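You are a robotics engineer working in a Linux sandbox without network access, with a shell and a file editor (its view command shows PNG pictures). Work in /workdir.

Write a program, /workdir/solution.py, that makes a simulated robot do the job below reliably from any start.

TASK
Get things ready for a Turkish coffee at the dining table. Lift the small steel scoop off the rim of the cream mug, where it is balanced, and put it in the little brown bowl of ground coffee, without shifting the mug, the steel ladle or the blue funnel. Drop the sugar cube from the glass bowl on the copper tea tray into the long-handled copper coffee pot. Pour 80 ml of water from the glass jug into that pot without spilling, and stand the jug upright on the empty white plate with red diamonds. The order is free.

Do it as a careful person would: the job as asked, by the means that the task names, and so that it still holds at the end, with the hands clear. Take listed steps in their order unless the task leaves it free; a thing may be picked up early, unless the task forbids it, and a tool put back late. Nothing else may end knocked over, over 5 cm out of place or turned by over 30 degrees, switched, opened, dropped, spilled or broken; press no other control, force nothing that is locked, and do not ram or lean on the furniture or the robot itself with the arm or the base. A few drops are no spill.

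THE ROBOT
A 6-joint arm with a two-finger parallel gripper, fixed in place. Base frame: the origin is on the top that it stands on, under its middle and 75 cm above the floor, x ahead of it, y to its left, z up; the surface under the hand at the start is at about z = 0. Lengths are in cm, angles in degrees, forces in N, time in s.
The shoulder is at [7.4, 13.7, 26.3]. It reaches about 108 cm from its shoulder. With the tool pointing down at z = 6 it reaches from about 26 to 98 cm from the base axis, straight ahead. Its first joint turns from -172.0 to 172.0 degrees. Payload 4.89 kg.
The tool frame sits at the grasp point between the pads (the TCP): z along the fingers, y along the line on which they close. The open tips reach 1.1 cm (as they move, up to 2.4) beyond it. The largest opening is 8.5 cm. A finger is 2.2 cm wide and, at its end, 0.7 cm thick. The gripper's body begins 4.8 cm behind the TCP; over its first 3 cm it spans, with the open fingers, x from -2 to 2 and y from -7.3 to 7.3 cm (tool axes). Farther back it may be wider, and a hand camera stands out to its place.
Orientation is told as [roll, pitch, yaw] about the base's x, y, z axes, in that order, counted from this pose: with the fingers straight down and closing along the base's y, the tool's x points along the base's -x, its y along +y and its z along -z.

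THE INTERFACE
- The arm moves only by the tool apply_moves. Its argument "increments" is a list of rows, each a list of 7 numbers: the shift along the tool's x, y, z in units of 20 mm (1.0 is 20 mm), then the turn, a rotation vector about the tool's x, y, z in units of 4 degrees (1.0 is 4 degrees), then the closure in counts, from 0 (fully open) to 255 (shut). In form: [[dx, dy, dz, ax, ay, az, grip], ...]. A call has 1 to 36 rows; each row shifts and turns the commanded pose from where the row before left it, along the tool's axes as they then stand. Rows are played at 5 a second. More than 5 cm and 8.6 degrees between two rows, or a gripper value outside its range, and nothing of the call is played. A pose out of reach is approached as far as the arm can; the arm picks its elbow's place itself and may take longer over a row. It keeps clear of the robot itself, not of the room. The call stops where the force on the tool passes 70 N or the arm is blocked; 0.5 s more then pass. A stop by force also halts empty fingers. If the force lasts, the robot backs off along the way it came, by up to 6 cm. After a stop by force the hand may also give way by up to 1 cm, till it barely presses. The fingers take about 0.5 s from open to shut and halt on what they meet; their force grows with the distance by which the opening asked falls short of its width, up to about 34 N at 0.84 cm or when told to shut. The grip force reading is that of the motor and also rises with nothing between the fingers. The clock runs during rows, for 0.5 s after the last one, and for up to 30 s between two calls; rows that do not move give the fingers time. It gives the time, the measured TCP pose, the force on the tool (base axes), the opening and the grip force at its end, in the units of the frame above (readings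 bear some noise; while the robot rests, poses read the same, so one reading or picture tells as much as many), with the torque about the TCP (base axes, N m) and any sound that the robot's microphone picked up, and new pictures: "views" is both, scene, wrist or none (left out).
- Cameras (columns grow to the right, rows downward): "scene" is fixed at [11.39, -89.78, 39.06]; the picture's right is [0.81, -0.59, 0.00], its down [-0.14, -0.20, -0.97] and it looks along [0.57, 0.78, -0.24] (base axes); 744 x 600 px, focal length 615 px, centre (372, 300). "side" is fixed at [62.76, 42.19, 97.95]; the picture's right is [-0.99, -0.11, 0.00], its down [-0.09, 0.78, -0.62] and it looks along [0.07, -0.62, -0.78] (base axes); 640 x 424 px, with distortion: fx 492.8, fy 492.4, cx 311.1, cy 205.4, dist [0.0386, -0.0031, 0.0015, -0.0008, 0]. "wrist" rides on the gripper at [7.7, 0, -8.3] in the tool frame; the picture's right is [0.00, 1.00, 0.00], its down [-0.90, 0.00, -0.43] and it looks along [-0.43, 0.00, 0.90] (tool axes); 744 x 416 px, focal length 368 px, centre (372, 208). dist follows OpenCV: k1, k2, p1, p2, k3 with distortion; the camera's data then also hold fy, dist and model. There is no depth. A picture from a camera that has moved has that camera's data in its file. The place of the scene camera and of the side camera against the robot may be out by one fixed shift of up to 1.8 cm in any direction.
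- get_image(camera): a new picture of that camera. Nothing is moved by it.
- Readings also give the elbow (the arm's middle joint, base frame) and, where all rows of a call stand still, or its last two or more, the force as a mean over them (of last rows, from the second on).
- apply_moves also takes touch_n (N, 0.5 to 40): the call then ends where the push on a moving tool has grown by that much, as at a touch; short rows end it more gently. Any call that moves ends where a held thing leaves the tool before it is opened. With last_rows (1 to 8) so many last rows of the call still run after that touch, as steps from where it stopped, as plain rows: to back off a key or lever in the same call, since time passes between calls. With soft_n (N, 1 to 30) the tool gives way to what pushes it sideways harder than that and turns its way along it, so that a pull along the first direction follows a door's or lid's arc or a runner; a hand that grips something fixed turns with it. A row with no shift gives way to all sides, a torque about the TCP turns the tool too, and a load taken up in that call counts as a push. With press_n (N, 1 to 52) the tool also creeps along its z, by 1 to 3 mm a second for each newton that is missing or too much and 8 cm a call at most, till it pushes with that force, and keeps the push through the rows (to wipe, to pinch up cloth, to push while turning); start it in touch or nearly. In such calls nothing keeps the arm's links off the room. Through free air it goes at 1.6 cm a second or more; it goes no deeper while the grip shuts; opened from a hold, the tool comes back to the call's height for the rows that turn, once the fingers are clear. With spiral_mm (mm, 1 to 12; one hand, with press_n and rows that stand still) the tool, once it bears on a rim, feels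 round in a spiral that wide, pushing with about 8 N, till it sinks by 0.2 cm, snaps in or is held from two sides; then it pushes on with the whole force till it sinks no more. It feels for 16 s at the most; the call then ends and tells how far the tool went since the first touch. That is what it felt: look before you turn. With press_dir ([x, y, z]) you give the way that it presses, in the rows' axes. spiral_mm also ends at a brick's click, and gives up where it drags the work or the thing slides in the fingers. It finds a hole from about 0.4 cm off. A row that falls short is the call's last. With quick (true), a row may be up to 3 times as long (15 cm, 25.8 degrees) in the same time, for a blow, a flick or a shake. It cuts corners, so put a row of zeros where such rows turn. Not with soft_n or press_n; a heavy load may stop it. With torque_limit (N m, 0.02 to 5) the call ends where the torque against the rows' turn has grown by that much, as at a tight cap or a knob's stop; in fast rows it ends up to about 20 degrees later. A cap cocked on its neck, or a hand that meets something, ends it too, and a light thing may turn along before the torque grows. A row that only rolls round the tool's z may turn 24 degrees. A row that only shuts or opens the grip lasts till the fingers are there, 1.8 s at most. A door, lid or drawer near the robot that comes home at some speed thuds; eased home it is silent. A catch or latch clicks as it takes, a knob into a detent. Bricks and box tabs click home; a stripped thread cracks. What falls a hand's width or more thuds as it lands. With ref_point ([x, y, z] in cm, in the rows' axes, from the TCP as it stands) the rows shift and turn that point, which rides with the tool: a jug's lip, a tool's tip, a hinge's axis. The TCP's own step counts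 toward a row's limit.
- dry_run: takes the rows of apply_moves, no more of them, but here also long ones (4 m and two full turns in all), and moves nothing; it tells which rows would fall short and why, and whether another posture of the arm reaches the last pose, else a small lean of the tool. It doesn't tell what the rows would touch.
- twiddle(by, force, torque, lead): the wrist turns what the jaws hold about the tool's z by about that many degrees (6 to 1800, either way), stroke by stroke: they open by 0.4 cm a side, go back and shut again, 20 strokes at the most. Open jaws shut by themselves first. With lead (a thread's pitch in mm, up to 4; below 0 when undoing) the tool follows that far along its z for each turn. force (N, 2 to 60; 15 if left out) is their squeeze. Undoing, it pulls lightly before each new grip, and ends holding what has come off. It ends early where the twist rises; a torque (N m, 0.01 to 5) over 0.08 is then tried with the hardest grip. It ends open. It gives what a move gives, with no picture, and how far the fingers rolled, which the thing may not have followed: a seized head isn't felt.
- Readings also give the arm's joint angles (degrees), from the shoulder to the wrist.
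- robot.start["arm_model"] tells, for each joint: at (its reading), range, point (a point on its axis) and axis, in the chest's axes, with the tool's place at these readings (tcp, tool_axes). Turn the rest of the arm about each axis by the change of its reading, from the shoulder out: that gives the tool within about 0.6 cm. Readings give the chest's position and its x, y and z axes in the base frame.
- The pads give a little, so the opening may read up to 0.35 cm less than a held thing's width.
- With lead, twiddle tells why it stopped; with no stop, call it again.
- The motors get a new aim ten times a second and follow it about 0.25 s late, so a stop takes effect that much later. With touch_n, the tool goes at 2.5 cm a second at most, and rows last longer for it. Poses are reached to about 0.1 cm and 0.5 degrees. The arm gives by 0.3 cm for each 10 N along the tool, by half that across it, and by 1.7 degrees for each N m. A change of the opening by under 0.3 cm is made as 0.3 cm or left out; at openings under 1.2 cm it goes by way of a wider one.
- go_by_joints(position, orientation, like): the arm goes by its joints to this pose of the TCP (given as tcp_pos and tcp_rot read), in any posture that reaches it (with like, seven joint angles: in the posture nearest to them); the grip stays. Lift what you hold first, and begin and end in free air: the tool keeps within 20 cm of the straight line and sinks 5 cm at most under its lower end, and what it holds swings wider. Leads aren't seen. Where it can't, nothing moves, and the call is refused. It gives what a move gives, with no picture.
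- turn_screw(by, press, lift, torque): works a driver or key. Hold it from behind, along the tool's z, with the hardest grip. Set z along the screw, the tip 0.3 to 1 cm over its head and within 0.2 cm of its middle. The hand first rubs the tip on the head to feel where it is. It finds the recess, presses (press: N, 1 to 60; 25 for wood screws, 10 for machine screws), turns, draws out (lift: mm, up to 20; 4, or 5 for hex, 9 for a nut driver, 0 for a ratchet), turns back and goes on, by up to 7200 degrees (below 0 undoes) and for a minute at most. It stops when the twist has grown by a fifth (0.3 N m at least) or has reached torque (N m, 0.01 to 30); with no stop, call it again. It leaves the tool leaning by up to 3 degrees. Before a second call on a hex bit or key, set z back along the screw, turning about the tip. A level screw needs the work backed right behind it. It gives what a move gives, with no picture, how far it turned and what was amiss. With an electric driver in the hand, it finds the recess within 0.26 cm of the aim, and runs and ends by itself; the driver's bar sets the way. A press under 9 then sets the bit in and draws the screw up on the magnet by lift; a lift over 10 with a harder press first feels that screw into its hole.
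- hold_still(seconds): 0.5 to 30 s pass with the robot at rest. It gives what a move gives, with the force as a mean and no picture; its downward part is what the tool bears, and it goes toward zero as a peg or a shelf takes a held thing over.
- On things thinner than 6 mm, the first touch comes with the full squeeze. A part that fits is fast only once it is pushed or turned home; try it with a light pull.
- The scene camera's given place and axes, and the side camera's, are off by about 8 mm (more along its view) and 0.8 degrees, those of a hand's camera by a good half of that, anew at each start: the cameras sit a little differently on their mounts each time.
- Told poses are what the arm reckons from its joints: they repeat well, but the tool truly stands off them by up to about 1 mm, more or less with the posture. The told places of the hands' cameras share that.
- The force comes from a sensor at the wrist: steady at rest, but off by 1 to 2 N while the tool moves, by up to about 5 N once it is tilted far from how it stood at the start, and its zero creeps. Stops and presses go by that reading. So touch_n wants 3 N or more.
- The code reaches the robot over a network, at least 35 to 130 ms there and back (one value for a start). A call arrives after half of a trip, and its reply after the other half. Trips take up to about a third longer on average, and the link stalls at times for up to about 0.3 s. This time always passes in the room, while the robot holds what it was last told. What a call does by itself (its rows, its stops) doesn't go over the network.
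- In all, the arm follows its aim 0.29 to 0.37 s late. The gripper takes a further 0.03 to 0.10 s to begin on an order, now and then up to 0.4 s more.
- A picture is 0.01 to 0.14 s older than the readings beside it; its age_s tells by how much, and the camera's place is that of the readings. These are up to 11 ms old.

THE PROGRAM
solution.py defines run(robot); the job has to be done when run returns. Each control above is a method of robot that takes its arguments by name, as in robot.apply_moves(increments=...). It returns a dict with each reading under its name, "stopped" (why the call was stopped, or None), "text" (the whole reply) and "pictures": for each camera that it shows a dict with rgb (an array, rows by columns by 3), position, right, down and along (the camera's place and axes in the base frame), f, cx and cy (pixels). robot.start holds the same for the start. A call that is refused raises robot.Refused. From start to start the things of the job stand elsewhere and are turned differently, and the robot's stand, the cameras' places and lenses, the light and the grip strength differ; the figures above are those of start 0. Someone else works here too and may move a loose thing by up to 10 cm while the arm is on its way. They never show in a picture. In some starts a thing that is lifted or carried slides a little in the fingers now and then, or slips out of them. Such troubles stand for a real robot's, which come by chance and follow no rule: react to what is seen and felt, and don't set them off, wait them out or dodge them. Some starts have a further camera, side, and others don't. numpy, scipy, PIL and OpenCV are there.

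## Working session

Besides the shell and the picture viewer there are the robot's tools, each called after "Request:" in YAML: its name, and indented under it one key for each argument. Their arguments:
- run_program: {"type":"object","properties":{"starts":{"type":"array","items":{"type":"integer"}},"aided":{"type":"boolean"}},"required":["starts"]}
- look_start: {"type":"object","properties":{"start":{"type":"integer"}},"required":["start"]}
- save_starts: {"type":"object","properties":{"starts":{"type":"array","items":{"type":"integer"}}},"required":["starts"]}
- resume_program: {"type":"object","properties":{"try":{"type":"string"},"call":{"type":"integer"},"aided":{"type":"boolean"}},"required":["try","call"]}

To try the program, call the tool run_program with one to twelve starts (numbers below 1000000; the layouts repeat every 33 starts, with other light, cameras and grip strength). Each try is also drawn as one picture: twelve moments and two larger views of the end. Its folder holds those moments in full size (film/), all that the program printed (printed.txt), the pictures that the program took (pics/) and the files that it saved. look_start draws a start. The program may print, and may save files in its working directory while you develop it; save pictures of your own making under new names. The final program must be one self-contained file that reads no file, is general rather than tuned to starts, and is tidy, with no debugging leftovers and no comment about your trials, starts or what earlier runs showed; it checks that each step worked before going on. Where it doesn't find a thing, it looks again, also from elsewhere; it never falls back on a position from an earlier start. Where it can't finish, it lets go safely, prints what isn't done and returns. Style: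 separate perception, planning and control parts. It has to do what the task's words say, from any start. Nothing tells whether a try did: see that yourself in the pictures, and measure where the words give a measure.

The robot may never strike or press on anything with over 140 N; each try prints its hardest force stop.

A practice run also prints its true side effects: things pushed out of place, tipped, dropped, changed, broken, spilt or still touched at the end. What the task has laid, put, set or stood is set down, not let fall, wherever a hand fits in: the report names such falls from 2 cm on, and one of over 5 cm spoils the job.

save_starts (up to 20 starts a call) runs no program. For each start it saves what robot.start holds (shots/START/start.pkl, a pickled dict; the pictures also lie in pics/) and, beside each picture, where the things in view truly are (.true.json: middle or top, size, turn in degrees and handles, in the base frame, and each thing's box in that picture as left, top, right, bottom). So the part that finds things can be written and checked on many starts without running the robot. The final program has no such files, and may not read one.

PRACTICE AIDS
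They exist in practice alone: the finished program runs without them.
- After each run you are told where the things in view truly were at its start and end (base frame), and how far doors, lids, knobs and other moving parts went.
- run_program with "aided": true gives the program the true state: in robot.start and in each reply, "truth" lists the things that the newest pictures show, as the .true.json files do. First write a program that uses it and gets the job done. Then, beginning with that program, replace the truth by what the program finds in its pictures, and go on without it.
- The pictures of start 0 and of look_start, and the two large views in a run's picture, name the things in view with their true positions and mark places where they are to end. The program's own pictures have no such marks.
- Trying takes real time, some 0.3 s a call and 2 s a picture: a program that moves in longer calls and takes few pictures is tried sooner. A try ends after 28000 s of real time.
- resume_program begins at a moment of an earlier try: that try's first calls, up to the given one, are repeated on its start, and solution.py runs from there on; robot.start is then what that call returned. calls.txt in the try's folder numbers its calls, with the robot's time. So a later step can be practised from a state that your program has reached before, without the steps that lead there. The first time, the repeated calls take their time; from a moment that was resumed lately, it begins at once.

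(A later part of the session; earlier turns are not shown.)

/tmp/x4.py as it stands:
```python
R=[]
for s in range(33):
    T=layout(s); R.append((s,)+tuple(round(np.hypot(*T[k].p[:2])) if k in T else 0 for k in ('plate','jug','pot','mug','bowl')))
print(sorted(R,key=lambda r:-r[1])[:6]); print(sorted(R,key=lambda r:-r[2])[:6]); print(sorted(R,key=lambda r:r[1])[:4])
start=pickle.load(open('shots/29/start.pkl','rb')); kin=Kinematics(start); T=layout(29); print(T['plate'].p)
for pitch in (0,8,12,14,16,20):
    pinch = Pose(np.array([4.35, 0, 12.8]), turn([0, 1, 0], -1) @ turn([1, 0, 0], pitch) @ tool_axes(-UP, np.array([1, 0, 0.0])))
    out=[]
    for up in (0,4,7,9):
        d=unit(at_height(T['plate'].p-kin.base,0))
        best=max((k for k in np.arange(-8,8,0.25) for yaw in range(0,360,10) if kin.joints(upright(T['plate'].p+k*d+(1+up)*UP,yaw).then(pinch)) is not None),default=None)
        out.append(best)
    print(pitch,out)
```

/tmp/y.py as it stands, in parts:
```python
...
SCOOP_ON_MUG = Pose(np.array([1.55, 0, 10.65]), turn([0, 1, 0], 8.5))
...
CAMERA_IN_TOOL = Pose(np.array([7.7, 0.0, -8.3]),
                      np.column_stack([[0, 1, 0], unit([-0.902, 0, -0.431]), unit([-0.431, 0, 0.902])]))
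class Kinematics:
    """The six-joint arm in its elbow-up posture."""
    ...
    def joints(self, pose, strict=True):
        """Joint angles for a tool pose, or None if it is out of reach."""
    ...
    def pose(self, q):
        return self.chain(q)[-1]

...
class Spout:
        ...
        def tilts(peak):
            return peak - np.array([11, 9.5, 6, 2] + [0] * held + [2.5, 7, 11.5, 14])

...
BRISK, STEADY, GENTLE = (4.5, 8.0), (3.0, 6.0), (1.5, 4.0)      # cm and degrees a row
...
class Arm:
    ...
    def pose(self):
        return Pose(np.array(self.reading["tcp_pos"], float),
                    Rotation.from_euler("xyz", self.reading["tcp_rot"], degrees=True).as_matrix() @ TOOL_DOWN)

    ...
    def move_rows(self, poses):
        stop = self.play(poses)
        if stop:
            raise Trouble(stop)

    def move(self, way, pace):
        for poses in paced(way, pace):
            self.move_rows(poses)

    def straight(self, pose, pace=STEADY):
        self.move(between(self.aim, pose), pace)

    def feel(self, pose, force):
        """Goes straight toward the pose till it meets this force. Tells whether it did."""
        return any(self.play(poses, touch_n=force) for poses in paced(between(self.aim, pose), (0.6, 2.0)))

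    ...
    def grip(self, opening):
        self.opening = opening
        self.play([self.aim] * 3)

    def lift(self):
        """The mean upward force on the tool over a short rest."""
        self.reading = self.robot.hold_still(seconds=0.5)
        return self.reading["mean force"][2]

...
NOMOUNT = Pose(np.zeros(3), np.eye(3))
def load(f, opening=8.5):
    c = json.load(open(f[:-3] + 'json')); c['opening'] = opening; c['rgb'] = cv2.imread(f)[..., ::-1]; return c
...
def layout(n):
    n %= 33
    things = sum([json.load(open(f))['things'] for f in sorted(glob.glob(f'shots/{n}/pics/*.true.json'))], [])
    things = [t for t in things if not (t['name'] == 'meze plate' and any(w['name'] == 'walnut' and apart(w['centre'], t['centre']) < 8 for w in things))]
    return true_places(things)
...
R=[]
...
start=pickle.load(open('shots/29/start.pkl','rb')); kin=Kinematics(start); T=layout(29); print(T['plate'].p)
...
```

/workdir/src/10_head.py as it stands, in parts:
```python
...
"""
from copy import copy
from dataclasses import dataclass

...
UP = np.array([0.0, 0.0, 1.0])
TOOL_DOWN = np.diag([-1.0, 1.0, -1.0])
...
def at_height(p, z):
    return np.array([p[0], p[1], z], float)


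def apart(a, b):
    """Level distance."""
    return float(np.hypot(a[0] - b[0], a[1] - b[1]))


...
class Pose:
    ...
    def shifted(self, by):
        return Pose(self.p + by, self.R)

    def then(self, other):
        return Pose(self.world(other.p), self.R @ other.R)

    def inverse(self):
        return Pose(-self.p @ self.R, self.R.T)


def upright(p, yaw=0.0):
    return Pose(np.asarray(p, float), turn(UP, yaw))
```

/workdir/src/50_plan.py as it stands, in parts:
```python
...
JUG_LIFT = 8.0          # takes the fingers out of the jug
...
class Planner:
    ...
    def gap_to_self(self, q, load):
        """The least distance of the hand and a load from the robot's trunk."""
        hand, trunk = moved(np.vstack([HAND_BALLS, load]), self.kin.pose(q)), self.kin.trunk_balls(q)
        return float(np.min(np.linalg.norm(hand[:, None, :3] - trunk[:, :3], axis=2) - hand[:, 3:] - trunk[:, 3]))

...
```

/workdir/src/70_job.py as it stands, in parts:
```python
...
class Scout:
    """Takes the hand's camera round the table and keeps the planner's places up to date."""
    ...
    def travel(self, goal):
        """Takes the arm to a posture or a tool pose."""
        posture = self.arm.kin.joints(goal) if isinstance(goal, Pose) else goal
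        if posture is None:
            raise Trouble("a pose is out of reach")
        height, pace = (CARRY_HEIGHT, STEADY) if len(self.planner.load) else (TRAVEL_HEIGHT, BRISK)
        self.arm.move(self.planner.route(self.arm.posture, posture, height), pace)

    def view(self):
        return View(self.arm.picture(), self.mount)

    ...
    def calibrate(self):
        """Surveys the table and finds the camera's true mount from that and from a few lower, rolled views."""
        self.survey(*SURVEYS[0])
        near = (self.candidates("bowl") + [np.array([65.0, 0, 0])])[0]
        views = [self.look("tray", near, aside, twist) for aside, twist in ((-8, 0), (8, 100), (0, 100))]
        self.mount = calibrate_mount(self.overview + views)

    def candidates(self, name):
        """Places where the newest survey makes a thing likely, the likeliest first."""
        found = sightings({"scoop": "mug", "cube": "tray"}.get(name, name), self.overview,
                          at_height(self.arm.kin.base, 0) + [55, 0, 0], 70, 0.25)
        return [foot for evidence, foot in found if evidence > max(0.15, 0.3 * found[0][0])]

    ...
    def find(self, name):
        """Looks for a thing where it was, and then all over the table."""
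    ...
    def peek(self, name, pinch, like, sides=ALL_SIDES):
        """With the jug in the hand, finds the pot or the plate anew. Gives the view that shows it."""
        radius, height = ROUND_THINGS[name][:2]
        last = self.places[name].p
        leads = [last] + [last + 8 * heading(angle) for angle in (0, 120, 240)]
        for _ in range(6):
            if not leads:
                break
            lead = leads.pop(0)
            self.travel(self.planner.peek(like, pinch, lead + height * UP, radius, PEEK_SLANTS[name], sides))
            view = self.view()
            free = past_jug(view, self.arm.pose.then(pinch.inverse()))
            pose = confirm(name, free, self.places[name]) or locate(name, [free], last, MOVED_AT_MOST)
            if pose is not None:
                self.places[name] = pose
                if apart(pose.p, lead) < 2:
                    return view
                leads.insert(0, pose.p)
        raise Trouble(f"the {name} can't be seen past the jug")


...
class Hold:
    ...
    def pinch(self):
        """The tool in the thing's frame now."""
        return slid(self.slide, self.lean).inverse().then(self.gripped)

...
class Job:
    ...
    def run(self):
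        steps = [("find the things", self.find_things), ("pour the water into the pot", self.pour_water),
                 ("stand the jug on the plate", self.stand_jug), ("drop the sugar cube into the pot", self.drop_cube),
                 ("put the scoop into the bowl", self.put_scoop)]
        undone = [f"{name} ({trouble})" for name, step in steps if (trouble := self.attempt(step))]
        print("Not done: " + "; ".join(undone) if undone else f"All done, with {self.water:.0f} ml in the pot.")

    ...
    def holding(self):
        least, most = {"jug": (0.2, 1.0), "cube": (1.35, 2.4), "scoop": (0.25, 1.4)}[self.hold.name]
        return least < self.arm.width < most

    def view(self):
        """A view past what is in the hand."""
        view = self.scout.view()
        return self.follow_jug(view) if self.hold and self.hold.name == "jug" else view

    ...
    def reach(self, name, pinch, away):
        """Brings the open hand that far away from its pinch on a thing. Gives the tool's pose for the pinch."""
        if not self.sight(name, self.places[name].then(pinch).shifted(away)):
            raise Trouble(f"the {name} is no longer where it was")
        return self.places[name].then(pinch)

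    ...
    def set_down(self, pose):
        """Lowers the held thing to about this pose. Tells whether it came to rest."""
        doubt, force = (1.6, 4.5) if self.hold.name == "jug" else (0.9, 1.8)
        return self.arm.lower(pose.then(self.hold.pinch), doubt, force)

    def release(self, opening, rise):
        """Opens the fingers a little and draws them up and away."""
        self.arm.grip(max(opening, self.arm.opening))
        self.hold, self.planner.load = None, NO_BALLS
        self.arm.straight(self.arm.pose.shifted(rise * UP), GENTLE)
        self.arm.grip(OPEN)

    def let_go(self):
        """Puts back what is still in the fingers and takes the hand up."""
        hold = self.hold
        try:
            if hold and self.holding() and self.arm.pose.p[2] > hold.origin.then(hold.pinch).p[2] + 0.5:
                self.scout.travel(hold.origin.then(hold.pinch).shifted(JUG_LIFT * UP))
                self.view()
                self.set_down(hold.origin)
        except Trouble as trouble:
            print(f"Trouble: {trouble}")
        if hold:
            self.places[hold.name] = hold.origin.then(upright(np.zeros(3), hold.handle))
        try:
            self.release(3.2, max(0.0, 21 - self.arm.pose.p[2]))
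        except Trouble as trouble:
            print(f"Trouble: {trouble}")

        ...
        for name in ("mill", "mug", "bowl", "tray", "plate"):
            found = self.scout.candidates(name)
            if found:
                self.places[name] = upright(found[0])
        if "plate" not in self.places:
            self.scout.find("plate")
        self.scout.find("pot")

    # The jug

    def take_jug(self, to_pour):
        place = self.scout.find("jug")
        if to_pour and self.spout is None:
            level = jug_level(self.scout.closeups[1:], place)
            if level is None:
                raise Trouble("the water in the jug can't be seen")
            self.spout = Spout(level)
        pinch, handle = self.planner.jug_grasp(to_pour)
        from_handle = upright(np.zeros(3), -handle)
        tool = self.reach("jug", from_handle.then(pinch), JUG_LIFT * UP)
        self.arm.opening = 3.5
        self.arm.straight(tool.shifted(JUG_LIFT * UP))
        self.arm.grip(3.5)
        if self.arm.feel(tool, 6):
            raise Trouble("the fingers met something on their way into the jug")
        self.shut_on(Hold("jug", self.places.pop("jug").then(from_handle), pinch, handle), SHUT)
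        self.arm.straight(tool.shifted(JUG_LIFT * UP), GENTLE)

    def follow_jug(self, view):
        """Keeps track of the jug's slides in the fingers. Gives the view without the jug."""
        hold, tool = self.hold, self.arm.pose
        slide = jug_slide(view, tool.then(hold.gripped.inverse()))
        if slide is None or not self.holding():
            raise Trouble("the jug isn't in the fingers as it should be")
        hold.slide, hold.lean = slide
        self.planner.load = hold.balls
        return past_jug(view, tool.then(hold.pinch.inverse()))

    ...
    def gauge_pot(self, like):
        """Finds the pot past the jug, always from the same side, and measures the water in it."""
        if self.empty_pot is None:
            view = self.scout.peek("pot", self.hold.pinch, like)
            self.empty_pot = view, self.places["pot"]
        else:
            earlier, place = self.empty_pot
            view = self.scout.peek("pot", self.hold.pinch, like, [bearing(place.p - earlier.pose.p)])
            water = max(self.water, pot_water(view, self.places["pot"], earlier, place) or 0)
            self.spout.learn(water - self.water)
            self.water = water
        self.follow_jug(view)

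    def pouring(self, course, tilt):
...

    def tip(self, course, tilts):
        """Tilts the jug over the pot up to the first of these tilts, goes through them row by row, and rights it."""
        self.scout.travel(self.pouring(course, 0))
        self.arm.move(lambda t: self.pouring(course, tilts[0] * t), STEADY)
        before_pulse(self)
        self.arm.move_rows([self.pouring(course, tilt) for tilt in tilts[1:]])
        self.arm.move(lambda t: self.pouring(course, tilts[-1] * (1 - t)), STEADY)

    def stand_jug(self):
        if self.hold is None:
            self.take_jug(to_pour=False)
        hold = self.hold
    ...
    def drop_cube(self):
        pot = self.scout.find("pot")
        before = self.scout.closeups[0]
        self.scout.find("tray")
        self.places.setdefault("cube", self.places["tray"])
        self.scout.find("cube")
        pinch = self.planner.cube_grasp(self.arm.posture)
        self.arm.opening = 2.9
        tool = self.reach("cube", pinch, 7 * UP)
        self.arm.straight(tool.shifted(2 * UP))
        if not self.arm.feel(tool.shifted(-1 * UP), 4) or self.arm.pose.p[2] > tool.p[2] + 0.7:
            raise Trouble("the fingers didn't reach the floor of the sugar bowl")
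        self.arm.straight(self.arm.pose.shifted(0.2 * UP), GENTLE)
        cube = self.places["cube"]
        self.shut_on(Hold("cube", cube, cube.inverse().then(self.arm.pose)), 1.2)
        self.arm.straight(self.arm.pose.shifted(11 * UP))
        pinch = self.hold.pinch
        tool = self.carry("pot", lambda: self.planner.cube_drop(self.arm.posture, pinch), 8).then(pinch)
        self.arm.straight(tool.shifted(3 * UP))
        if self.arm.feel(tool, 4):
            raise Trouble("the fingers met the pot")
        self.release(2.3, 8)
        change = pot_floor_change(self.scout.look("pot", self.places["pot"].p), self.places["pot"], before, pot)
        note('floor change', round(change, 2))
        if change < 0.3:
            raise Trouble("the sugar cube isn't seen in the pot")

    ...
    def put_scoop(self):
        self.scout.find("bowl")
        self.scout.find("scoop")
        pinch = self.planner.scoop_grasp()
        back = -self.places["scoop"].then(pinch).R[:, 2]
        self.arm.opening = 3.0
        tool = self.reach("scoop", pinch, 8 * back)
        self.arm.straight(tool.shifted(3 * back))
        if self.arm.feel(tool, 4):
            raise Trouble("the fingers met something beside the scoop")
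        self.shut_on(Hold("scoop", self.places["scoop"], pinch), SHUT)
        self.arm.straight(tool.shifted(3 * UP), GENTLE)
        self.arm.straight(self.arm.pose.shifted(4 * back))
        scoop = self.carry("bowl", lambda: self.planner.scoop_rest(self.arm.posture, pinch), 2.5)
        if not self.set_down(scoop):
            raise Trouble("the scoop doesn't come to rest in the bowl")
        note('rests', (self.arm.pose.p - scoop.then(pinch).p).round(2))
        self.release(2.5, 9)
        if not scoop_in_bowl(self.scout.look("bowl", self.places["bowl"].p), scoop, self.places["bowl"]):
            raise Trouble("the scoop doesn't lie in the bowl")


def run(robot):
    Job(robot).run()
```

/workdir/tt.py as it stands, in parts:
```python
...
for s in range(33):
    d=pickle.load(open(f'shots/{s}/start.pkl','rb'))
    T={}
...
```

```bash
cd /workdir; python3 - <<'E'
def sub(path, old, new):
    s=open(path).read(); assert s.count(old)==1, (path, s.count(old), old[:60]); open(path,'w').write(s.replace(old,new))
p='src/70_job.py'
sub('src/10_head.py','from copy import copy\n','from contextlib import suppress\nfrom copy import copy\n')
sub(p,'''        tool = self.reach("jug", from_handle.then(pinch), JUG_LIFT * UP)
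        self.arm.opening = 3.5
        self.arm.straight(tool.shifted(JUG_LIFT * UP))
        self.arm.grip(3.5)
''','''        self.arm.opening = 3.5
        tool = self.reach("jug", from_handle.then(pinch), JUG_LIFT * UP)
        self.arm.straight(tool.shifted(JUG_LIFT * UP))
''')
s=open(p).read()
a=s.index('    def let_go(self):'); b=s.index('    # The jug\n')
s=s[:a]+'''    def put_back(self):
        """Sets the held thing down where it came from or, if the arm can't get there, on what is under it."""
        hold = self.hold
        with suppress(Trouble):
            self.scout.travel(hold.origin.then(hold.pinch).shifted(JUG_LIFT * UP))
            self.view()
        if apart(self.arm.pose.p, hold.origin.then(hold.pinch).p) > 2 or not self.set_down(hold.origin):
            self.arm.feel(Pose(at_height(self.arm.pose.p, 2), self.arm.pose.R), 6)

    def let_go(self):
        """Puts back what is still in the fingers and takes the hand up."""
        hold = self.hold
        if hold:
            if self.holding() and self.arm.pose.p[2] > hold.origin.then(hold.pinch).p[2] + 0.5:
                with suppress(Trouble):
                    self.put_back()
            self.places[hold.name] = hold.origin.then(upright(np.zeros(3), hold.handle))
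        with suppress(Trouble):
            self.release(3.2, max(0.0, 21 - self.arm.pose.p[2]))

    def look_round(self):
        self.scout.calibrate()
        for name in ("mill", "mug", "bowl", "tray", "plate"):
            found = self.scout.candidates(name)
            if found:
                self.places[name] = upright(found[0])

'''+s[b:]
open(p,'w').write(s)
sub(p,'("find the things", self.find_things)','("look round the table", self.look_round)')
sub(p,'''    def take_jug(self, to_pour):
''','''    def take_jug(self, to_pour):
        for name in ("pot", "plate") if to_pour else ("plate",):
            if name not in self.places:
                self.scout.find(name)
''')
sub(p,'''        self.arm.move(lambda t: self.pouring(course, tilts[0] * t), STEADY)
        before_pulse(self)
        self.arm.move_rows([self.pouring(course, tilt) for tilt in tilts[1:]])
        self.arm.move(lambda t: self.pouring(course, tilts[-1] * (1 - t)), STEADY)
''','''        try:
            self.arm.move(lambda t: self.pouring(course, tilts[0] * t), STEADY)
            before_pulse(self)
            self.arm.move_rows([self.pouring(course, tilt) for tilt in tilts[1:]])
        finally:
            tilt = np.degrees(np.arccos(np.clip(self.arm.pose.then(self.hold.pinch.inverse()).R[2, 2], -1, 1)))
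            self.arm.move(lambda t: self.pouring(course, tilt * (1 - t)), STEADY)
''')
E
cat >> dev/load.py <<'E'
def note_miss(*a): pass
def before_pulse(*a): pass
E
cat > dev/fake.py <<'E'

class FakeRobot:
    class Refused(Exception): pass
    def __init__(self, s):
        self.start = pickle.load(open(f'shots/{s}/start.pkl', 'rb')); self.kin = Kinematics(self.start); self.t = 0; self.bad = []
        self.pose = Pose(np.array(self.start['tcp_pos']), Rotation.from_euler("xyz", self.start['tcp_rot'], degrees=True).as_matrix() @ TOOL_DOWN); self.w = 8.5; self.marks = []
    def reply(self, stop=None):
        return dict(stopped=stop, tcp_pos=self.pose.p, tcp_rot=Rotation.from_matrix(self.pose.R @ TOOL_DOWN.T).as_euler('xyz', degrees=True), gripper_width=self.w, contact_force=[0, 0, 9], t=self.t, **{'mean force': [0, 0, 0]})
    def apply_moves(self, increments, views, touch_n=None):
        assert len(increments) <= 36
        for r in increments:
            r = np.array(r); assert np.linalg.norm(r[:3]) <= 2.5 and np.linalg.norm(r[3:6]) <= 2.15, r
            self.pose = self.pose.then(Pose(r[:3] * 2, Rotation.from_rotvec(r[3:6] * 4, degrees=True).as_matrix()))
            q = self.kin.joints(self.pose, False)
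            if q is None or np.linalg.norm(self.kin.pose(q).p - self.pose.p) > 0.05 or self.kin.gap_to_self(q, J[0].planner.load) < 0: self.bad.append((self.pose.p.round(), J[0].hold and J[0].hold.name))
        self.t += 0.2 * len(increments) + 0.6
        o = np.interp(r[6], [0, 130, 150, 255], [8.5, 4.16, 3.47, 0]); self.w = {0: 0.5, 1.2: 1.6}.get(round(o, 1), o)
        return self.reply('touch' if touch_n and self.pose.p[2] < 4.5 else None) if not (touch_n and self.pose.p[2] < 4.5) else self.touch()
    def touch(self): self.pose = Pose(at_height(self.pose.p, 3.4), self.pose.R); return self.reply('touch')
    def hold_still(self, seconds): self.t += 1; return self.reply()
class FakeView:
    def __init__(self, tool): self.pose = tool.then(CAMERA_IN_TOOL)
J = []
def fake_run(s, shift={}):
    T = layout(s); T0 = layout(29 if s % 33 == 29 else 27 if s % 33 in (23, 27) else 13)
    for k in ('tray', 'cube'): T.setdefault(k, T0[k])
    T['scoop'] = upright(T['mug'].p, T['scoop'].yaw).then(SCOOP_ON_MUG); T['cube'] = upright(at_height(T['cube'].p, 2), T['cube'].yaw)
    T['mill'] = upright([91, 34, 0] if s % 33 == 29 else [84, 29, 0] if s % 33 in (23, 27) else [25, -26, 0])
    for k, d in shift.items(): T[k] = T[k].shifted(np.r_[d, 0])
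    r = FakeRobot(s); g = globals(); r.kin.gap_to_self = lambda q, load: J[0].planner.gap_to_self(q, load)
    Scout.view = lambda self: FakeView(self.arm.pose); Scout.candidates = lambda self, name: [T[{'scoop': 'mug', 'cube': 'tray'}.get(name, name)].p]
    g['calibrate_mount'] = lambda v: NOMOUNT; g['locate'] = lambda name, *a: T[name]; g['confirm'] = lambda name, v, p: p
    g['jug_level'] = lambda *a: 6.8; g['jug_slide'] = lambda *a: (0.3, 0.4); g['past_jug'] = lambda v, j: v; g['note'] = lambda *a: None
    g['pot_water'] = lambda *a: J[0].water + (50 if J[0].water == 0 else 30); g['pot_floor_change'] = lambda *a: 1; g['scoop_in_bowl'] = lambda *a: True
    J[:] = [Job(r)]; job = J[0]; at = job.attempt; info = []
    def attempt(step):
        t0 = time.process_time(); x = at(step); info.append(f'{r.t:.0f}({time.process_time() - t0:.0f})')
        if step == job.pour_water and job.hold: info.append(f'pitch {np.degrees(np.arcsin(job.hold.gripped.R[1, 2])):.0f} h {job.hold.handle}')
        return x
    job.attempt = attempt; print(s, end=' '); job.run(); print('     ', *info, 'BAD' * bool(r.bad), r.bad[:2])
E
echo 'for s in eval(sys.argv[1]): fake_run(s)' > /tmp/x4.py
./mk.sh /tmp/y.py dev/truth.py dev/load.py dev/fake.py /tmp/x4.py; export OMP_NUM_THREADS=1 OPENBLAS_NUM_THREADS=1; (timeout 550 python3 /tmp/y.py "range(0,33,2)" > /tmp/o1 2>&1 &  timeout 550 python3 /tmp/y.py "range(1,33,2)" > /tmp/o2 2>&1; wait); cat /tmp/o1 /tmp/o2 | cut -c1-220
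```

```text
0 Trouble: there is no place to look from
Trouble: there is no place to look from
Trouble: there is no place to look from
Trouble: there is no place to look from
Trouble: there is no place to look from
Not done: drop the sugar cube into the pot (there is no place to look from)
      34(1) 99(10) pitch 0 h 54 116(1) 174(5) 215(1)  []
2 Trouble: there is no place to look from
Trouble: there is no place to look from
Trouble: there is no place to look from
Trouble: there is no place to look from
Trouble: there is no place to look from
Not done: drop the sugar cube into the pot (there is no place to look from)
      33(1) 102(12) pitch 0 h 54 121(1) 180(5) 221(1)  []
4 Trouble: there is no place to look from
Trouble: there is no place to look from
Trouble: there is no place to look from
Trouble: there is no place to look from
Trouble: there is no place to look from
Not done: drop the sugar cube into the pot (there is no place to look from)
      27(1) 98(7) pitch 0 h 54 116(0) 173(5) 216(1)  []
6 Trouble: there is no place to look from
Trouble: there is no place to look from
Trouble: there is no place to look from
Trouble: there is no place to look from
Trouble: there is no place to look from
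Not done: drop the sugar cube into the pot (there is no place to look from)
      32(1) 102(12) pitch 0 h -54 120(0) 177(5) 219(1)  []
8 Trouble: there is no place to look from
Trouble: there is no place to look from
Trouble: there is no place to look from
Trouble: there is no place to look from
Trouble: there is no place to look from
Not done: drop the sugar cube into the pot (there is no place to look from)
      30(1) 102(9) pitch 0 h 54 120(1) 178(6) 219(1)  []
10 Trouble: there is no place to look from
Trouble: there is no place to look from
Trouble: there is no place to look from
Trouble: there is no place to look from
Trouble: there is no place to look from
Not done: drop the sugar cube into the pot (there is no place to look from)
      27(0) 98(8) pitch 0 h 54 116(0) 173(4) 216(1)  []
12 Trouble: there is no place to look from
Trouble: there is no place to look from
Trouble: there is no place to look from
Trouble: there is no place to look from
Trouble: there is no place to look from
Not done: drop the sugar cube into the pot (there is no place to look from)
      35(1) 100(9) pitch 0 h -54 117(1) 174(6) 216(1)  []
14 Trouble: there is no place to look from
Trouble: there is no place to look from
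Trouble: there is no place to look from
Trouble: there is no place to look from
Trouble: there is no place to look from
Not done: drop the sugar cube into the pot (there is no place to look from)
      27(1) 96(7) pitch 0 h 54 114(1) 171(6) 211(2)  []
16 Trouble: there is no place to look from
Trouble: there is no place to look from
Trouble: there is no place to look from
Trouble: there is no place to look from
Trouble: there is no place to look from
Not done: drop the sugar cube into the pot (there is no place to look from)
      30(0) 103(4) pitch 0 h 54 122(1) 180(4) 222(1)  []
18 Trouble: there is no place to look from
Trouble: there is no place to look from
Trouble: there is no place to look from
Trouble: there is no place to look from
Trouble: there is no place to look from
Not done: drop the sugar cube into the pot (there is no place to look from)
      31(0) 103(7) pitch 0 h -54 121(0) 178(5) 220(1)  []
20 Trouble: there is no place to look from
Trouble: there is no place to look from
Trouble: there is no place to look from
Trouble: there is no place to look from
Trouble: there is no place to look from
Not done: drop the sugar cube into the pot (there is no place to look from)
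      34(1) 97(9) pitch 0 h 54 116(0) 174(5) 215(1)  []
22 Trouble: there is no place to look from
Trouble: there is no place to look from
Trouble: there is no place to look from
Trouble: there is no place to look from
Trouble: there is no place to look from
Not done: drop the sugar cube into the pot (there is no place to look from)
      30(1) 99(7) pitch 0 h -54 118(1) 176(4) 219(1)  []
24 Trouble: there is no place to look from
Trouble: there is no place to look from
Trouble: there is no place to look from
Trouble: there is no place to look from
Trouble: there is no place to look from
Not done: drop the sugar cube into the pot (there is no place to look from)
      36(1) 102(10) pitch 0 h 54 121(1) 179(6) 221(1)  []
26 Trouble: there is no place to look from
Trouble: there is no place to look from
Trouble: there is no place to look from
Trouble: there is no place to look from
Trouble: there is no place to look from
Not done: drop the sugar cube into the pot (there is no place to look from)
      36(1) 101(11) pitch 0 h 54 119(0) 176(4) 218(1)  []
28 Trouble: there is no place to look from
Trouble: there is no place to look from
Trouble: there is no place to look from
Trouble: there is no place to look from
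Trouble: there is no place to look from
Not done: drop the sugar cube into the pot (there is no place to look from)
      27(1) 94(7) pitch 0 h 54 112(0) 169(6) 211(1)  []
30 Trouble: there is no place to look from
Trouble: there is no place to look from
Trouble: there is no place to look from
Trouble: there is no place to look from
Trouble: there is no place to look from
Not done: drop the sugar cube into the pot (there is no place to look from)
      30(1) 100(8) pitch 0 h -54 119(0) 177(4) 219(2)  []
32 Trouble: there is no place to look from
Trouble: there is no place to look from
Trouble: there is no place to look from
Trouble: there is no place to look from
Trouble: there is no place to look from
Not done: drop the sugar cube into the pot (there is no place to look from)
      31(1) 96(10) pitch 0 h 54 115(1) 172(6) 213(1)  []
1 Trouble: there is no place to look from
Trouble: there is no place to look from
Trouble: there is no place to look from
Trouble: there is no place to look from
Trouble: there is no place to look from
Not done: drop the sugar cube into the pot (there is no place to look from)
      29(1) 94(8) pitch 0 h -54 114(1) 172(5) 214(1)  []
3 Trouble: there is no place to look from
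Trouble: there is no place to look from
Trouble: there is no place to look from
Trouble: there is no place to look from
Trouble: there is no place to look from
Not done: drop the sugar cube into the pot (there is no place to look from)
      27(1) 94(8) pitch 0 h 54 112(1) 170(6) 213(1)  []
5 Trouble: there is no place to look from
Trouble: there is no place to look from
Trouble: there is no place to look from
Trouble: there is no place to look from
Trouble: there is no place to look from
Not done: drop the sugar cube into the pot (there is no place to look from)
      31(1) 105(20) pitch -7 h 54 123(0) 181(4) 216(1)  []
7 Trouble: there is no place to look from
Trouble: there is no place to look from
Trouble: there is no place to look from
Trouble: there is no place to look from
Trouble: there is no place to look from
Not done: drop the sugar cube into the pot (there is no place to look from)
      25(1) 104(9) pitch 0 h 54 122(1) 179(6) 225(1)  []
9 Trouble: there is no place to look from
Trouble: there is no place to look from
Trouble: there is no place to look from
Trouble: there is no place to look from
Trouble: there is no place to look from
Not done: drop the sugar cube into the pot (there is no place to look from)
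      36(1) 104(8) pitch 0 h -54 123(0) 180(5) 222(1)  []
11 Trouble: there is no place to look from
Trouble: there is no place to look from
Trouble: there is no place to look from
Trouble: there is no place to look from
Trouble: there is no place to look from
Not done: drop the sugar cube into the pot (there is no place to look from)
      30(1) 99(18) pitch -7 h -54 119(0) 177(4) 218(1)  []
13 Trouble: there is no place to look from
Trouble: there is no place to look from
Trouble: there is no place to look from
Trouble: there is no place to look from
Trouble: there is no place to look from
Not done: drop the sugar cube into the pot (there is no place to look from)
      31(1) 104(8) pitch 0 h 54 122(0) 180(4) 221(1)  []
15 Trouble: there is no place to look from
Trouble: there is no place to look from
Trouble: there is no place to look from
Trouble: there is no place to look from
Trouble: there is no place to look from
Not done: drop the sugar cube into the pot (there is no place to look from)
      26(1) 92(9) pitch 0 h 54 110(0) 167(6) 210(1)  []
17 Trouble: there is no place to look from
Trouble: there is no place to look from
Trouble: there is no place to look from
Trouble: there is no place to look from
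Trouble: there is no place to look from
Not done: drop the sugar cube into the pot (there is no place to look from)
      33(1) 100(8) pitch 0 h 54 119(1) 177(5) 219(1)  []
19 Trouble: there is no place to look from
Trouble: there is no place to look from
Trouble: there is no place to look from
Trouble: there is no place to look from
Trouble: there is no place to look from
Not done: drop the sugar cube into the pot (there is no place to look from)
      28(0) 97(8) pitch 0 h 54 114(1) 172(6) 214(1)  []
21 Trouble: there is no place to look from
Trouble: there is no place to look from
Trouble: there is no place to look from
Trouble: there is no place to look from
Trouble: there is no place to look from
Not done: drop the sugar cube into the pot (there is no place to look from)
      27(1) 100(10) pitch 0 h 54 119(1) 176(4) 222(1)  []
Traceback (most recent call last):
  File "/tmp/y.py", line 1572, in <module>
    for s in eval(sys.argv[1]): fake_run(s)
                                ~~~~~~~~^^^
  File "/tmp/y.py", line 1557, in fake_run
    for k in ('tray', 'cube'): T.setdefault(k, T0[k])
                                               ~~^^^
KeyError: 'tray'
```

```bash
cd /workdir; ls; wc -l src/*.py dev/*.py; cat mk.sh
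```

```text
dev
mk.sh
mont.py
pics
runs
shots
solution.py
src
start0
tt.py
v
   104 src/10_head.py
    25 src/15_things.py
   135 src/20_view.py
   104 src/30_find.py
    49 src/32_outline.py
   152 src/34_locate.py
    52 src/36_gauge.py
    78 src/40_kin.py
   306 src/50_plan.py
    92 src/60_arm.py
   404 src/70_job.py
    85 dev/base0.py
    58 dev/cal0.py
    12 dev/crop.py
    15 dev/d1.py
     5 dev/dry.py
    30 dev/e1.py
    16 dev/e10.py
     4 dev/e11.py
    18 dev/e2.py
    21 dev/e3.py
    35 dev/e4.py
    31 dev/e5.py
    42 dev/e6.py
    91 dev/e7.py
    15 dev/e8.py
    77 dev/e9.py
    16 dev/empty.py
    40 dev/fake.py
    11 dev/film.py
    17 dev/load.py
    46 dev/log.py
    14 dev/logs.py
    19 dev/m1.py
    14 dev/mont.py
    15 dev/p1.py
    44 dev/tmp_arm.py
    13 dev/truth.py
     8 dev/vol.py
  2313 total
#!/bin/bash
# usage: mk.sh out extra...
out=$1; shift
cat src/[0-9]*.py "$@" > $out
```

```bash
cd /workdir; cat src/10_head.py src/15_things.py src/20_view.py src/30_find.py
```

```text
"""Gets things ready for a Turkish coffee: sugar and water into the pot, jug onto the plate, scoop into the bowl.

Parts: geometry, perception (pictures -> places), planning (places -> arm paths), control (paths -> robot calls)
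and the job itself. Lengths are in cm, angles in degrees, forces in N, volumes in ml.
"""
from contextlib import suppress
from copy import copy
from dataclasses import dataclass

import cv2
import numpy as np
from scipy.ndimage import gaussian_filter1d
from scipy.optimize import brentq, least_squares
from scipy.spatial.transform import Rotation


class Trouble(Exception):
    """A step could not be done as planned."""


# ======================================================================================================================
# Geometry
# ======================================================================================================================

UP = np.array([0.0, 0.0, 1.0])
TOOL_DOWN = np.diag([-1.0, 1.0, -1.0])


def unit(v):
    v = np.asarray(v, float)
    return v / np.linalg.norm(v)


def heading(deg):
    """Level unit vector(s) at this compass angle."""
    a = np.radians(deg)
    return np.stack([np.cos(a), np.sin(a), np.zeros_like(a)], -1)


def bearing(v):
    return float(np.degrees(np.arctan2(v[1], v[0])))


def wrap(deg, period=360.0):
    return (deg + period / 2) % period - period / 2


def at_height(p, z):
    return np.array([p[0], p[1], z], float)


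def apart(a, b):
    """Level distance."""
    return float(np.hypot(a[0] - b[0], a[1] - b[1]))


def turn(axis, deg):
    return cv2.Rodrigues(unit(axis) * np.radians(deg))[0]


def turn_between(a, b):
    """Rotation vector in degrees, in the axes of a, that takes orientation a to b."""
    return np.degrees(Rotation.from_matrix(a.T @ b).as_rotvec())


def tool_axes(z, y):
    """The orientation with the fingers along z, closing as nearly as possible along y."""
    z = unit(z)
    y = unit(y - z * np.dot(y, z))
    return np.column_stack([np.cross(y, z), y, z])


def eased(count):
    """Fractions of a way, from rest to rest."""
    return (1 - np.cos(np.pi * np.arange(1, count + 1) / count)) / 2


@dataclass
class Pose:
    p: np.ndarray
    R: np.ndarray

    @property
    def yaw(self):
        return bearing(self.R[:, 0])

    def world(self, local):
        return self.p + np.asarray(local, float) @ self.R.T

    def local(self, world):
        return (np.asarray(world, float) - self.p) @ self.R

    def shifted(self, by):
        return Pose(self.p + by, self.R)

    def then(self, other):
        return Pose(self.world(other.p), self.R @ other.R)

    def inverse(self):
        return Pose(-self.p @ self.R, self.R.T)


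def upright(p, yaw=0.0):
    return Pose(np.asarray(p, float), turn(UP, yaw))


# ======================================================================================================================
# The things of the job
# ======================================================================================================================

# A round thing's frame lies in the middle of its foot, with x toward its handle.
# The jug's wall has ten flats, and a corner under the handle.
JUG_PROFILE = np.array([(4.8, 0), (5.2, 2.5), (5.4, 5), (5.2, 8), (4.8, 11), (4.4, 14.5), (4.8, 17.1)])  # radius, z
JUG_HANDLE = np.array([(6.5, 14.4), (8.3, 14.2), (10, 14), (9.9, 11.5), (9.8, 9), (9.6, 6.6), (7.5, 5.9)])
JUG_RIM, JUG_HEIGHT = JUG_PROFILE[-1]
JUG_PINCH = np.array([4.35, 0, 12.8])
POT_RIM, POT_HEIGHT, POT_BELLY, POT_INSIDE, POT_FLOOR = 3.55, 8.3, 4.1, 3.9, 0.08
MUG_RIM, MUG_HEIGHT = 3.9, 9.9
BOWL_RIM, BOWL_HEIGHT = 4.4, 2.9
PLATE_RIM, PLATE_HEIGHT, PLATE_FLOOR = 8.5, 2.5, 1.0
MILL_RIM, MILL_HEIGHT = 5.0, 16.9
TRAY_RIM, TRAY_HEIGHT, TEA_GLASS_HEIGHT = 14.5, 2.0, 10.0
# The cube's frame lies in the middle of its top.
CUBE_SIDE, CUBE_HEIGHT, SUGAR_BOWL_FLOOR = 1.6, 1.1, 0.9
# The scoop's frame lies half way along it, in the plane of its cup's rim and its handle's top, with x along the handle.
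SCOOP_CUP, SCOOP_CUP_RIM, SCOOP_CUP_DEPTH, SCOOP_END, SCOOP_HANDLE = -4.35, 2.0, 1.7, 6.55, 0.95
SCOOP_PINCH = 4.7
SCOOP_ON_MUG = Pose(np.array([1.55, 0, 10.65]), turn([0, 1, 0], 8.5))
WATER_WANTED = 80.0


# ======================================================================================================================
# Perception
# ======================================================================================================================

def ramp(value, low, high):
    """0 at low, 1 at high, and flat beyond."""
    return np.clip((value - low) / (high - low), 0, 1)


def blurred(image, sigma):
    return cv2.GaussianBlur(image, (0, 0), sigma)


def grid(centre, reach, step):
    """A square of level points about a centre: rows along y, columns along x."""
    ticks = np.arange(-round(reach / step), round(reach / step) + 1) * step
    return np.stack(np.meshgrid(centre[0] + ticks, centre[1] + ticks), -1)


def lifted(points, z):
    return np.concatenate([points[..., :2], np.full(points.shape[:-1] + (1,), z)], -1)


class View:
    """A picture of the hand's camera, its colours and the camera's pose."""

    def __init__(self, picture, mount):
        axes = np.column_stack([picture[key] for key in ("right", "down", "along")])
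        self.told = Pose(np.array(picture["position"], float), Rotation.from_matrix(axes).as_matrix())
        self.pose = self.told.then(mount)
        self.focal, self.centre = picture["f"], np.array([picture["cx"], picture["cy"]]) - 0.5
        self.logs = np.log(blurred(np.asarray(picture["rgb"], np.float32), 0.6) + 8)
        rows, columns = np.indices(self.logs.shape[:2])
        down, aside = (rows - self.centre[1]) / self.focal, np.abs(columns - self.centre[0]) / self.focal
        under_tip, outward = down - 0.04 - 0.01 * picture["opening"], aside + 0.05 - 0.044 * picture["opening"]
        fingers = (under_tip > 0) & (outward > 0) & (outward < 0.27 + 0.8 * under_tip)
        self.clear = (~fingers).astype(np.float32)

        slope = (cv2.Sobel(self.logs, cv2.CV_32F, 1, 0) + 1j * cv2.Sobel(self.logs, cv2.CV_32F, 0, 1)) / 8
        edges = (slope ** 2).sum(2) / (cv2.dilate((np.abs(slope) ** 2).sum(2), np.ones((3, 3))) + 0.004)
        self.edges = np.dstack([edges.real, edges.imag])

        light = self.logs.mean(2)
        pale = np.ptp(self.logs, axis=2) < 0.35
        white = np.median(self.logs[pale & (light >= np.percentile(light[pale], 80))], axis=0)
        red, green, blue = np.moveaxis(self.logs - white, 2, 0)
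        self.light, self.warmth = (red + green + blue) / 3, red - blue
        self.redness, self.yellowness = red - green, green - blue

    def pixels(self, points):
        local = self.pose.local(points)
        return local[..., :2] / np.maximum(local[..., 2:], 1e-3) * self.focal + self.centre

    def hit(self, pixels, z):
        """Where the rays of these pixels meet the level z."""
        rays = lifted((pixels - self.centre) / self.focal, 1.0) @ self.pose.R.T
        return self.pose.p + rays * (z - self.pose.p[2]) / rays[..., 2:]

    def sample(self, image, points):
        """The image's values at a two-dimensional array of points; 0 outside of the picture."""
        at = np.clip(self.pixels(points), -9, 9999).astype(np.float32)
        return cv2.remap(np.asarray(image, np.float32), at, None, cv2.INTER_LINEAR)

    def sees(self, points):
        return self.sample(self.clear, points) > 0.99

    def through(self, clear):
        """The same view with another part of it counted as clear."""
        other = copy(self)
        other.clear = clear
        return other


def table_matches(views, step=0.15, half=18, search=20):
    """Pairs of pixels (view, pixel, other view, pixel) that show the same patch of the table."""
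    points = lifted(grid(np.mean([view.hit(view.centre, 0) for view in views], axis=0), 60, step), 0.0)
    maps = []
    for view in views:
        top = view.sample(view.light, points)
        seen = cv2.erode(view.sees(points).astype(np.uint8), np.ones((2 * half + 8,) * 2), borderValue=0)
        maps.append((blurred(top, 1.0) - blurred(top, 6.0), seen))
    matches = []
    for i, (first, seen) in enumerate(maps):
        for j, (second, also_seen) in enumerate(maps[:i]):
            for row, column in np.argwhere((seen & also_seen)[::24, ::24]) * 24:
                patch, window = (cv2.getRectSubPix(image, (2 * size + 1,) * 2, (float(column), float(row)))
                                 for image, size in ((first, half), (second, half + search)))
                if patch.std() < 0.04:
                    continue
                likeness = cv2.matchTemplate(window, patch, cv2.TM_CCOEFF_NORMED)
                if likeness[1:-1, 1:-1].max() >= max(0.75, likeness.max()):
                    shift = np.r_[(summit(likeness) - search) * step, 0]
                    matches.append([i, *views[i].pixels(points[row, column]),
                                    j, *views[j].pixels(points[row, column] + shift)])
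    return np.array(matches).reshape(-1, 6)


def summit(scores):
    """Column and row of the highest score, between the samples."""
    row, column = np.unravel_index(np.argmax(scores), scores.shape)
    return np.array([crest(scores[row], column), crest(scores[:, column], row)])


def crest(values, index):
    if not 0 < index < len(values) - 1:
        return float(index)
    before, at, after = values[index - 1:index + 2]
    return index + 0.5 * (before - after) / min(before - 2 * at + after, -1e-12)


def calibrate_mount(views):
    """The small error of the camera's told pose, found by making the views agree on the table's pattern."""
    def remount(x):
        mount = Pose(x[:3], Rotation.from_rotvec(x[3:], degrees=True).as_matrix())
        for view in views:
            view.pose = view.told.then(mount)
        return mount

    def misfit(x):
        remount(x)
        spots = np.zeros((2, len(matches), 3))
        for side, half in enumerate((matches[:, :3], matches[:, 3:])):
            for k, view in enumerate(views):
                spots[side, half[:, 0] == k] = view.hit(half[half[:, 0] == k, 1:], 0.05)
        gaps = (spots[0] - spots[1])[:, :2].ravel() / noise
        return np.r_[np.sign(gaps) * np.sqrt(np.log1p(gaps ** 2)), x / 0.6]

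    error = np.zeros(6)
    for noises in ((0.4, 0.12), (0.04,)):
        matches = table_matches(views)
        for noise in noises:
            error = least_squares(misfit, error, bounds=(-2.5, 2.5), x_scale=0.1).x
    return remount(error)


def light(view):
    return view.light


def redness(view):
    return view.redness


def red(view):
    return ramp(view.redness, 0.4, 0.7) * ramp(view.yellowness, 0.25, 0.1)


def copper(view):
    return ramp(view.redness, 0.15, 0.3) * ramp(view.yellowness, 0.12, 0.25)


def brass(view):
    return ramp(view.yellowness - view.redness, 0.2, 0.45)


def white(view):
    return ramp(view.light, -0.7, -0.3) * ramp(view.redness, 0.18, 0.08)


def coloured(view):
    return ramp(np.abs(view.redness), 0.08, 0.2)


# Round things: the radius and height of the rim, and rings (colour, inner and outer radius, height) with the mean
# values at which a ring speaks against the thing and for it.
ROUND_THINGS = {
    "plate": (PLATE_RIM, PLATE_HEIGHT, [(red, 5.8, 7.8, 2, 0.03, 0.12), (light, 0, 4.5, 1, -0.7, -0.3),
                                        (coloured, 0, 4.5, 1, 0.2, 0.05)]),
    "tray": (TRAY_RIM, TRAY_HEIGHT, [(copper, 12, 14, 1.2, 0.2, 0.6)]),
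    "pot": (POT_RIM, POT_HEIGHT, [(redness, 3.2, 3.8, POT_HEIGHT, 0.02, 0.1), (redness, 0, 2.4, POT_HEIGHT, 0.2, 0.08),
                                  (brass, 5, 14, 9.5, 0.001, 0.007)]),
    "bowl": (BOWL_RIM, BOWL_HEIGHT, [(light, 0, 2.3, 1.8, -1.0, -1.7), (redness, 3.3, 4.2, 2.7, 0.12, 0.3),
                                     (light, 5.2, 6.5, 0, -1.4, -0.9)]),
    "mug": (MUG_RIM, MUG_HEIGHT, [(light, 3.4, 3.9, MUG_HEIGHT, -0.7, -0.4), (light, 0, 3, MUG_HEIGHT, -0.15, -0.35),
                                  (coloured, 0, 5, MUG_HEIGHT, 0.2, 0.05)]),
    "jug": (JUG_RIM - 0.1, JUG_HEIGHT, [(light, 4.4, 4.9, JUG_HEIGHT, -0.3, -0.55), (redness, 0, 3, 6, 0.2, 0.08),
                                        (light, 0, 3, JUG_HEIGHT, -1.3, -0.9)]),
    "mill": (MILL_RIM, MILL_HEIGHT, [(brass, 3, 5, 16, 0.1, 0.4)]),
}


def edge_field(view, points):
    """The edges on a level grid as complex numbers: length 0..1 for their clearness, twice their normal's angle."""
    top = view.sample(view.logs, points)
    slope = cv2.Sobel(top, cv2.CV_32F, 1, 0) + 1j * cv2.Sobel(top, cv2.CV_32F, 0, 1)
    return (slope ** 2).sum(2) / ((np.abs(slope) ** 2).sum(2) + 0.15) * view.sees(points)


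def spread(image, kernel):
    return cv2.filter2D(np.ascontiguousarray(image, np.float32), -1, kernel.astype(np.float32),
                        borderType=cv2.BORDER_CONSTANT)


def ring(inner, outer, step):
    """Weights that average over a ring, and each one's angle from the middle."""
    x, y = np.moveaxis(grid((0, 0), outer + step, step), 2, 0)
    radius = np.hypot(x, y)
    weights = ramp(radius - inner, -step / 2, step / 2) * ramp(outer - radius, -step / 2, step / 2)
    return weights / weights.sum(), np.arctan2(y, x)


def ring_mean(view, image, points, inner, outer, step):
    """The image's mean over what is in sight of a level ring about each grid point."""
    weights, sight = ring(inner, outer, step)[0], view.sees(points)
    return spread(view.sample(image, points) * sight, weights) / np.maximum(spread(sight, weights), 0.2)


def rim_map(view, points, radius, step):
    """How much of a level circle about each grid point lies along edges, and how much of it is in sight."""
    weights, angle = ring(radius - step * 0.75, radius + step * 0.75, step)
    field = edge_field(view, points)
    along = spread(field.real, weights * np.cos(2 * angle)) + spread(field.imag, weights * np.sin(2 * angle))
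    seen = spread(view.sees(points), weights)
    return np.maximum(along, 0) / np.maximum(seen, 0.7), seen


def round_thing_map(name, views, points, step):
    """The evidence, 0..1, for a round thing that stands at each grid point."""
    radius, height, rings = ROUND_THINGS[name]
    total, count = 0.0, 0.0
    for view in views:
        score, seen = rim_map(view, points + height * UP, radius, step)
        for colour, inner, outer, z, against, in_favour in rings:
            score = score * ramp(ring_mean(view, colour(view), points + z * UP, inner, outer, step), against, in_favour)
        weight = ramp(seen, 0.55, 0.9)
        total, count = total + weight * cv2.dilate(score, np.ones((3, 3))), count + weight
    return total / np.maximum(count, 1.0)


def peaks(scores, points, count, gap):
    """The highest (score, point) pairs that lie at least a gap apart."""
    scores, found = scores.copy(), []
    for _ in range(count):
        index = np.unravel_index(np.argmax(scores), scores.shape)
        found.append((float(scores[index]), points[index]))
        scores[np.linalg.norm(points - points[index], axis=2) < gap] = 0
    return found
```

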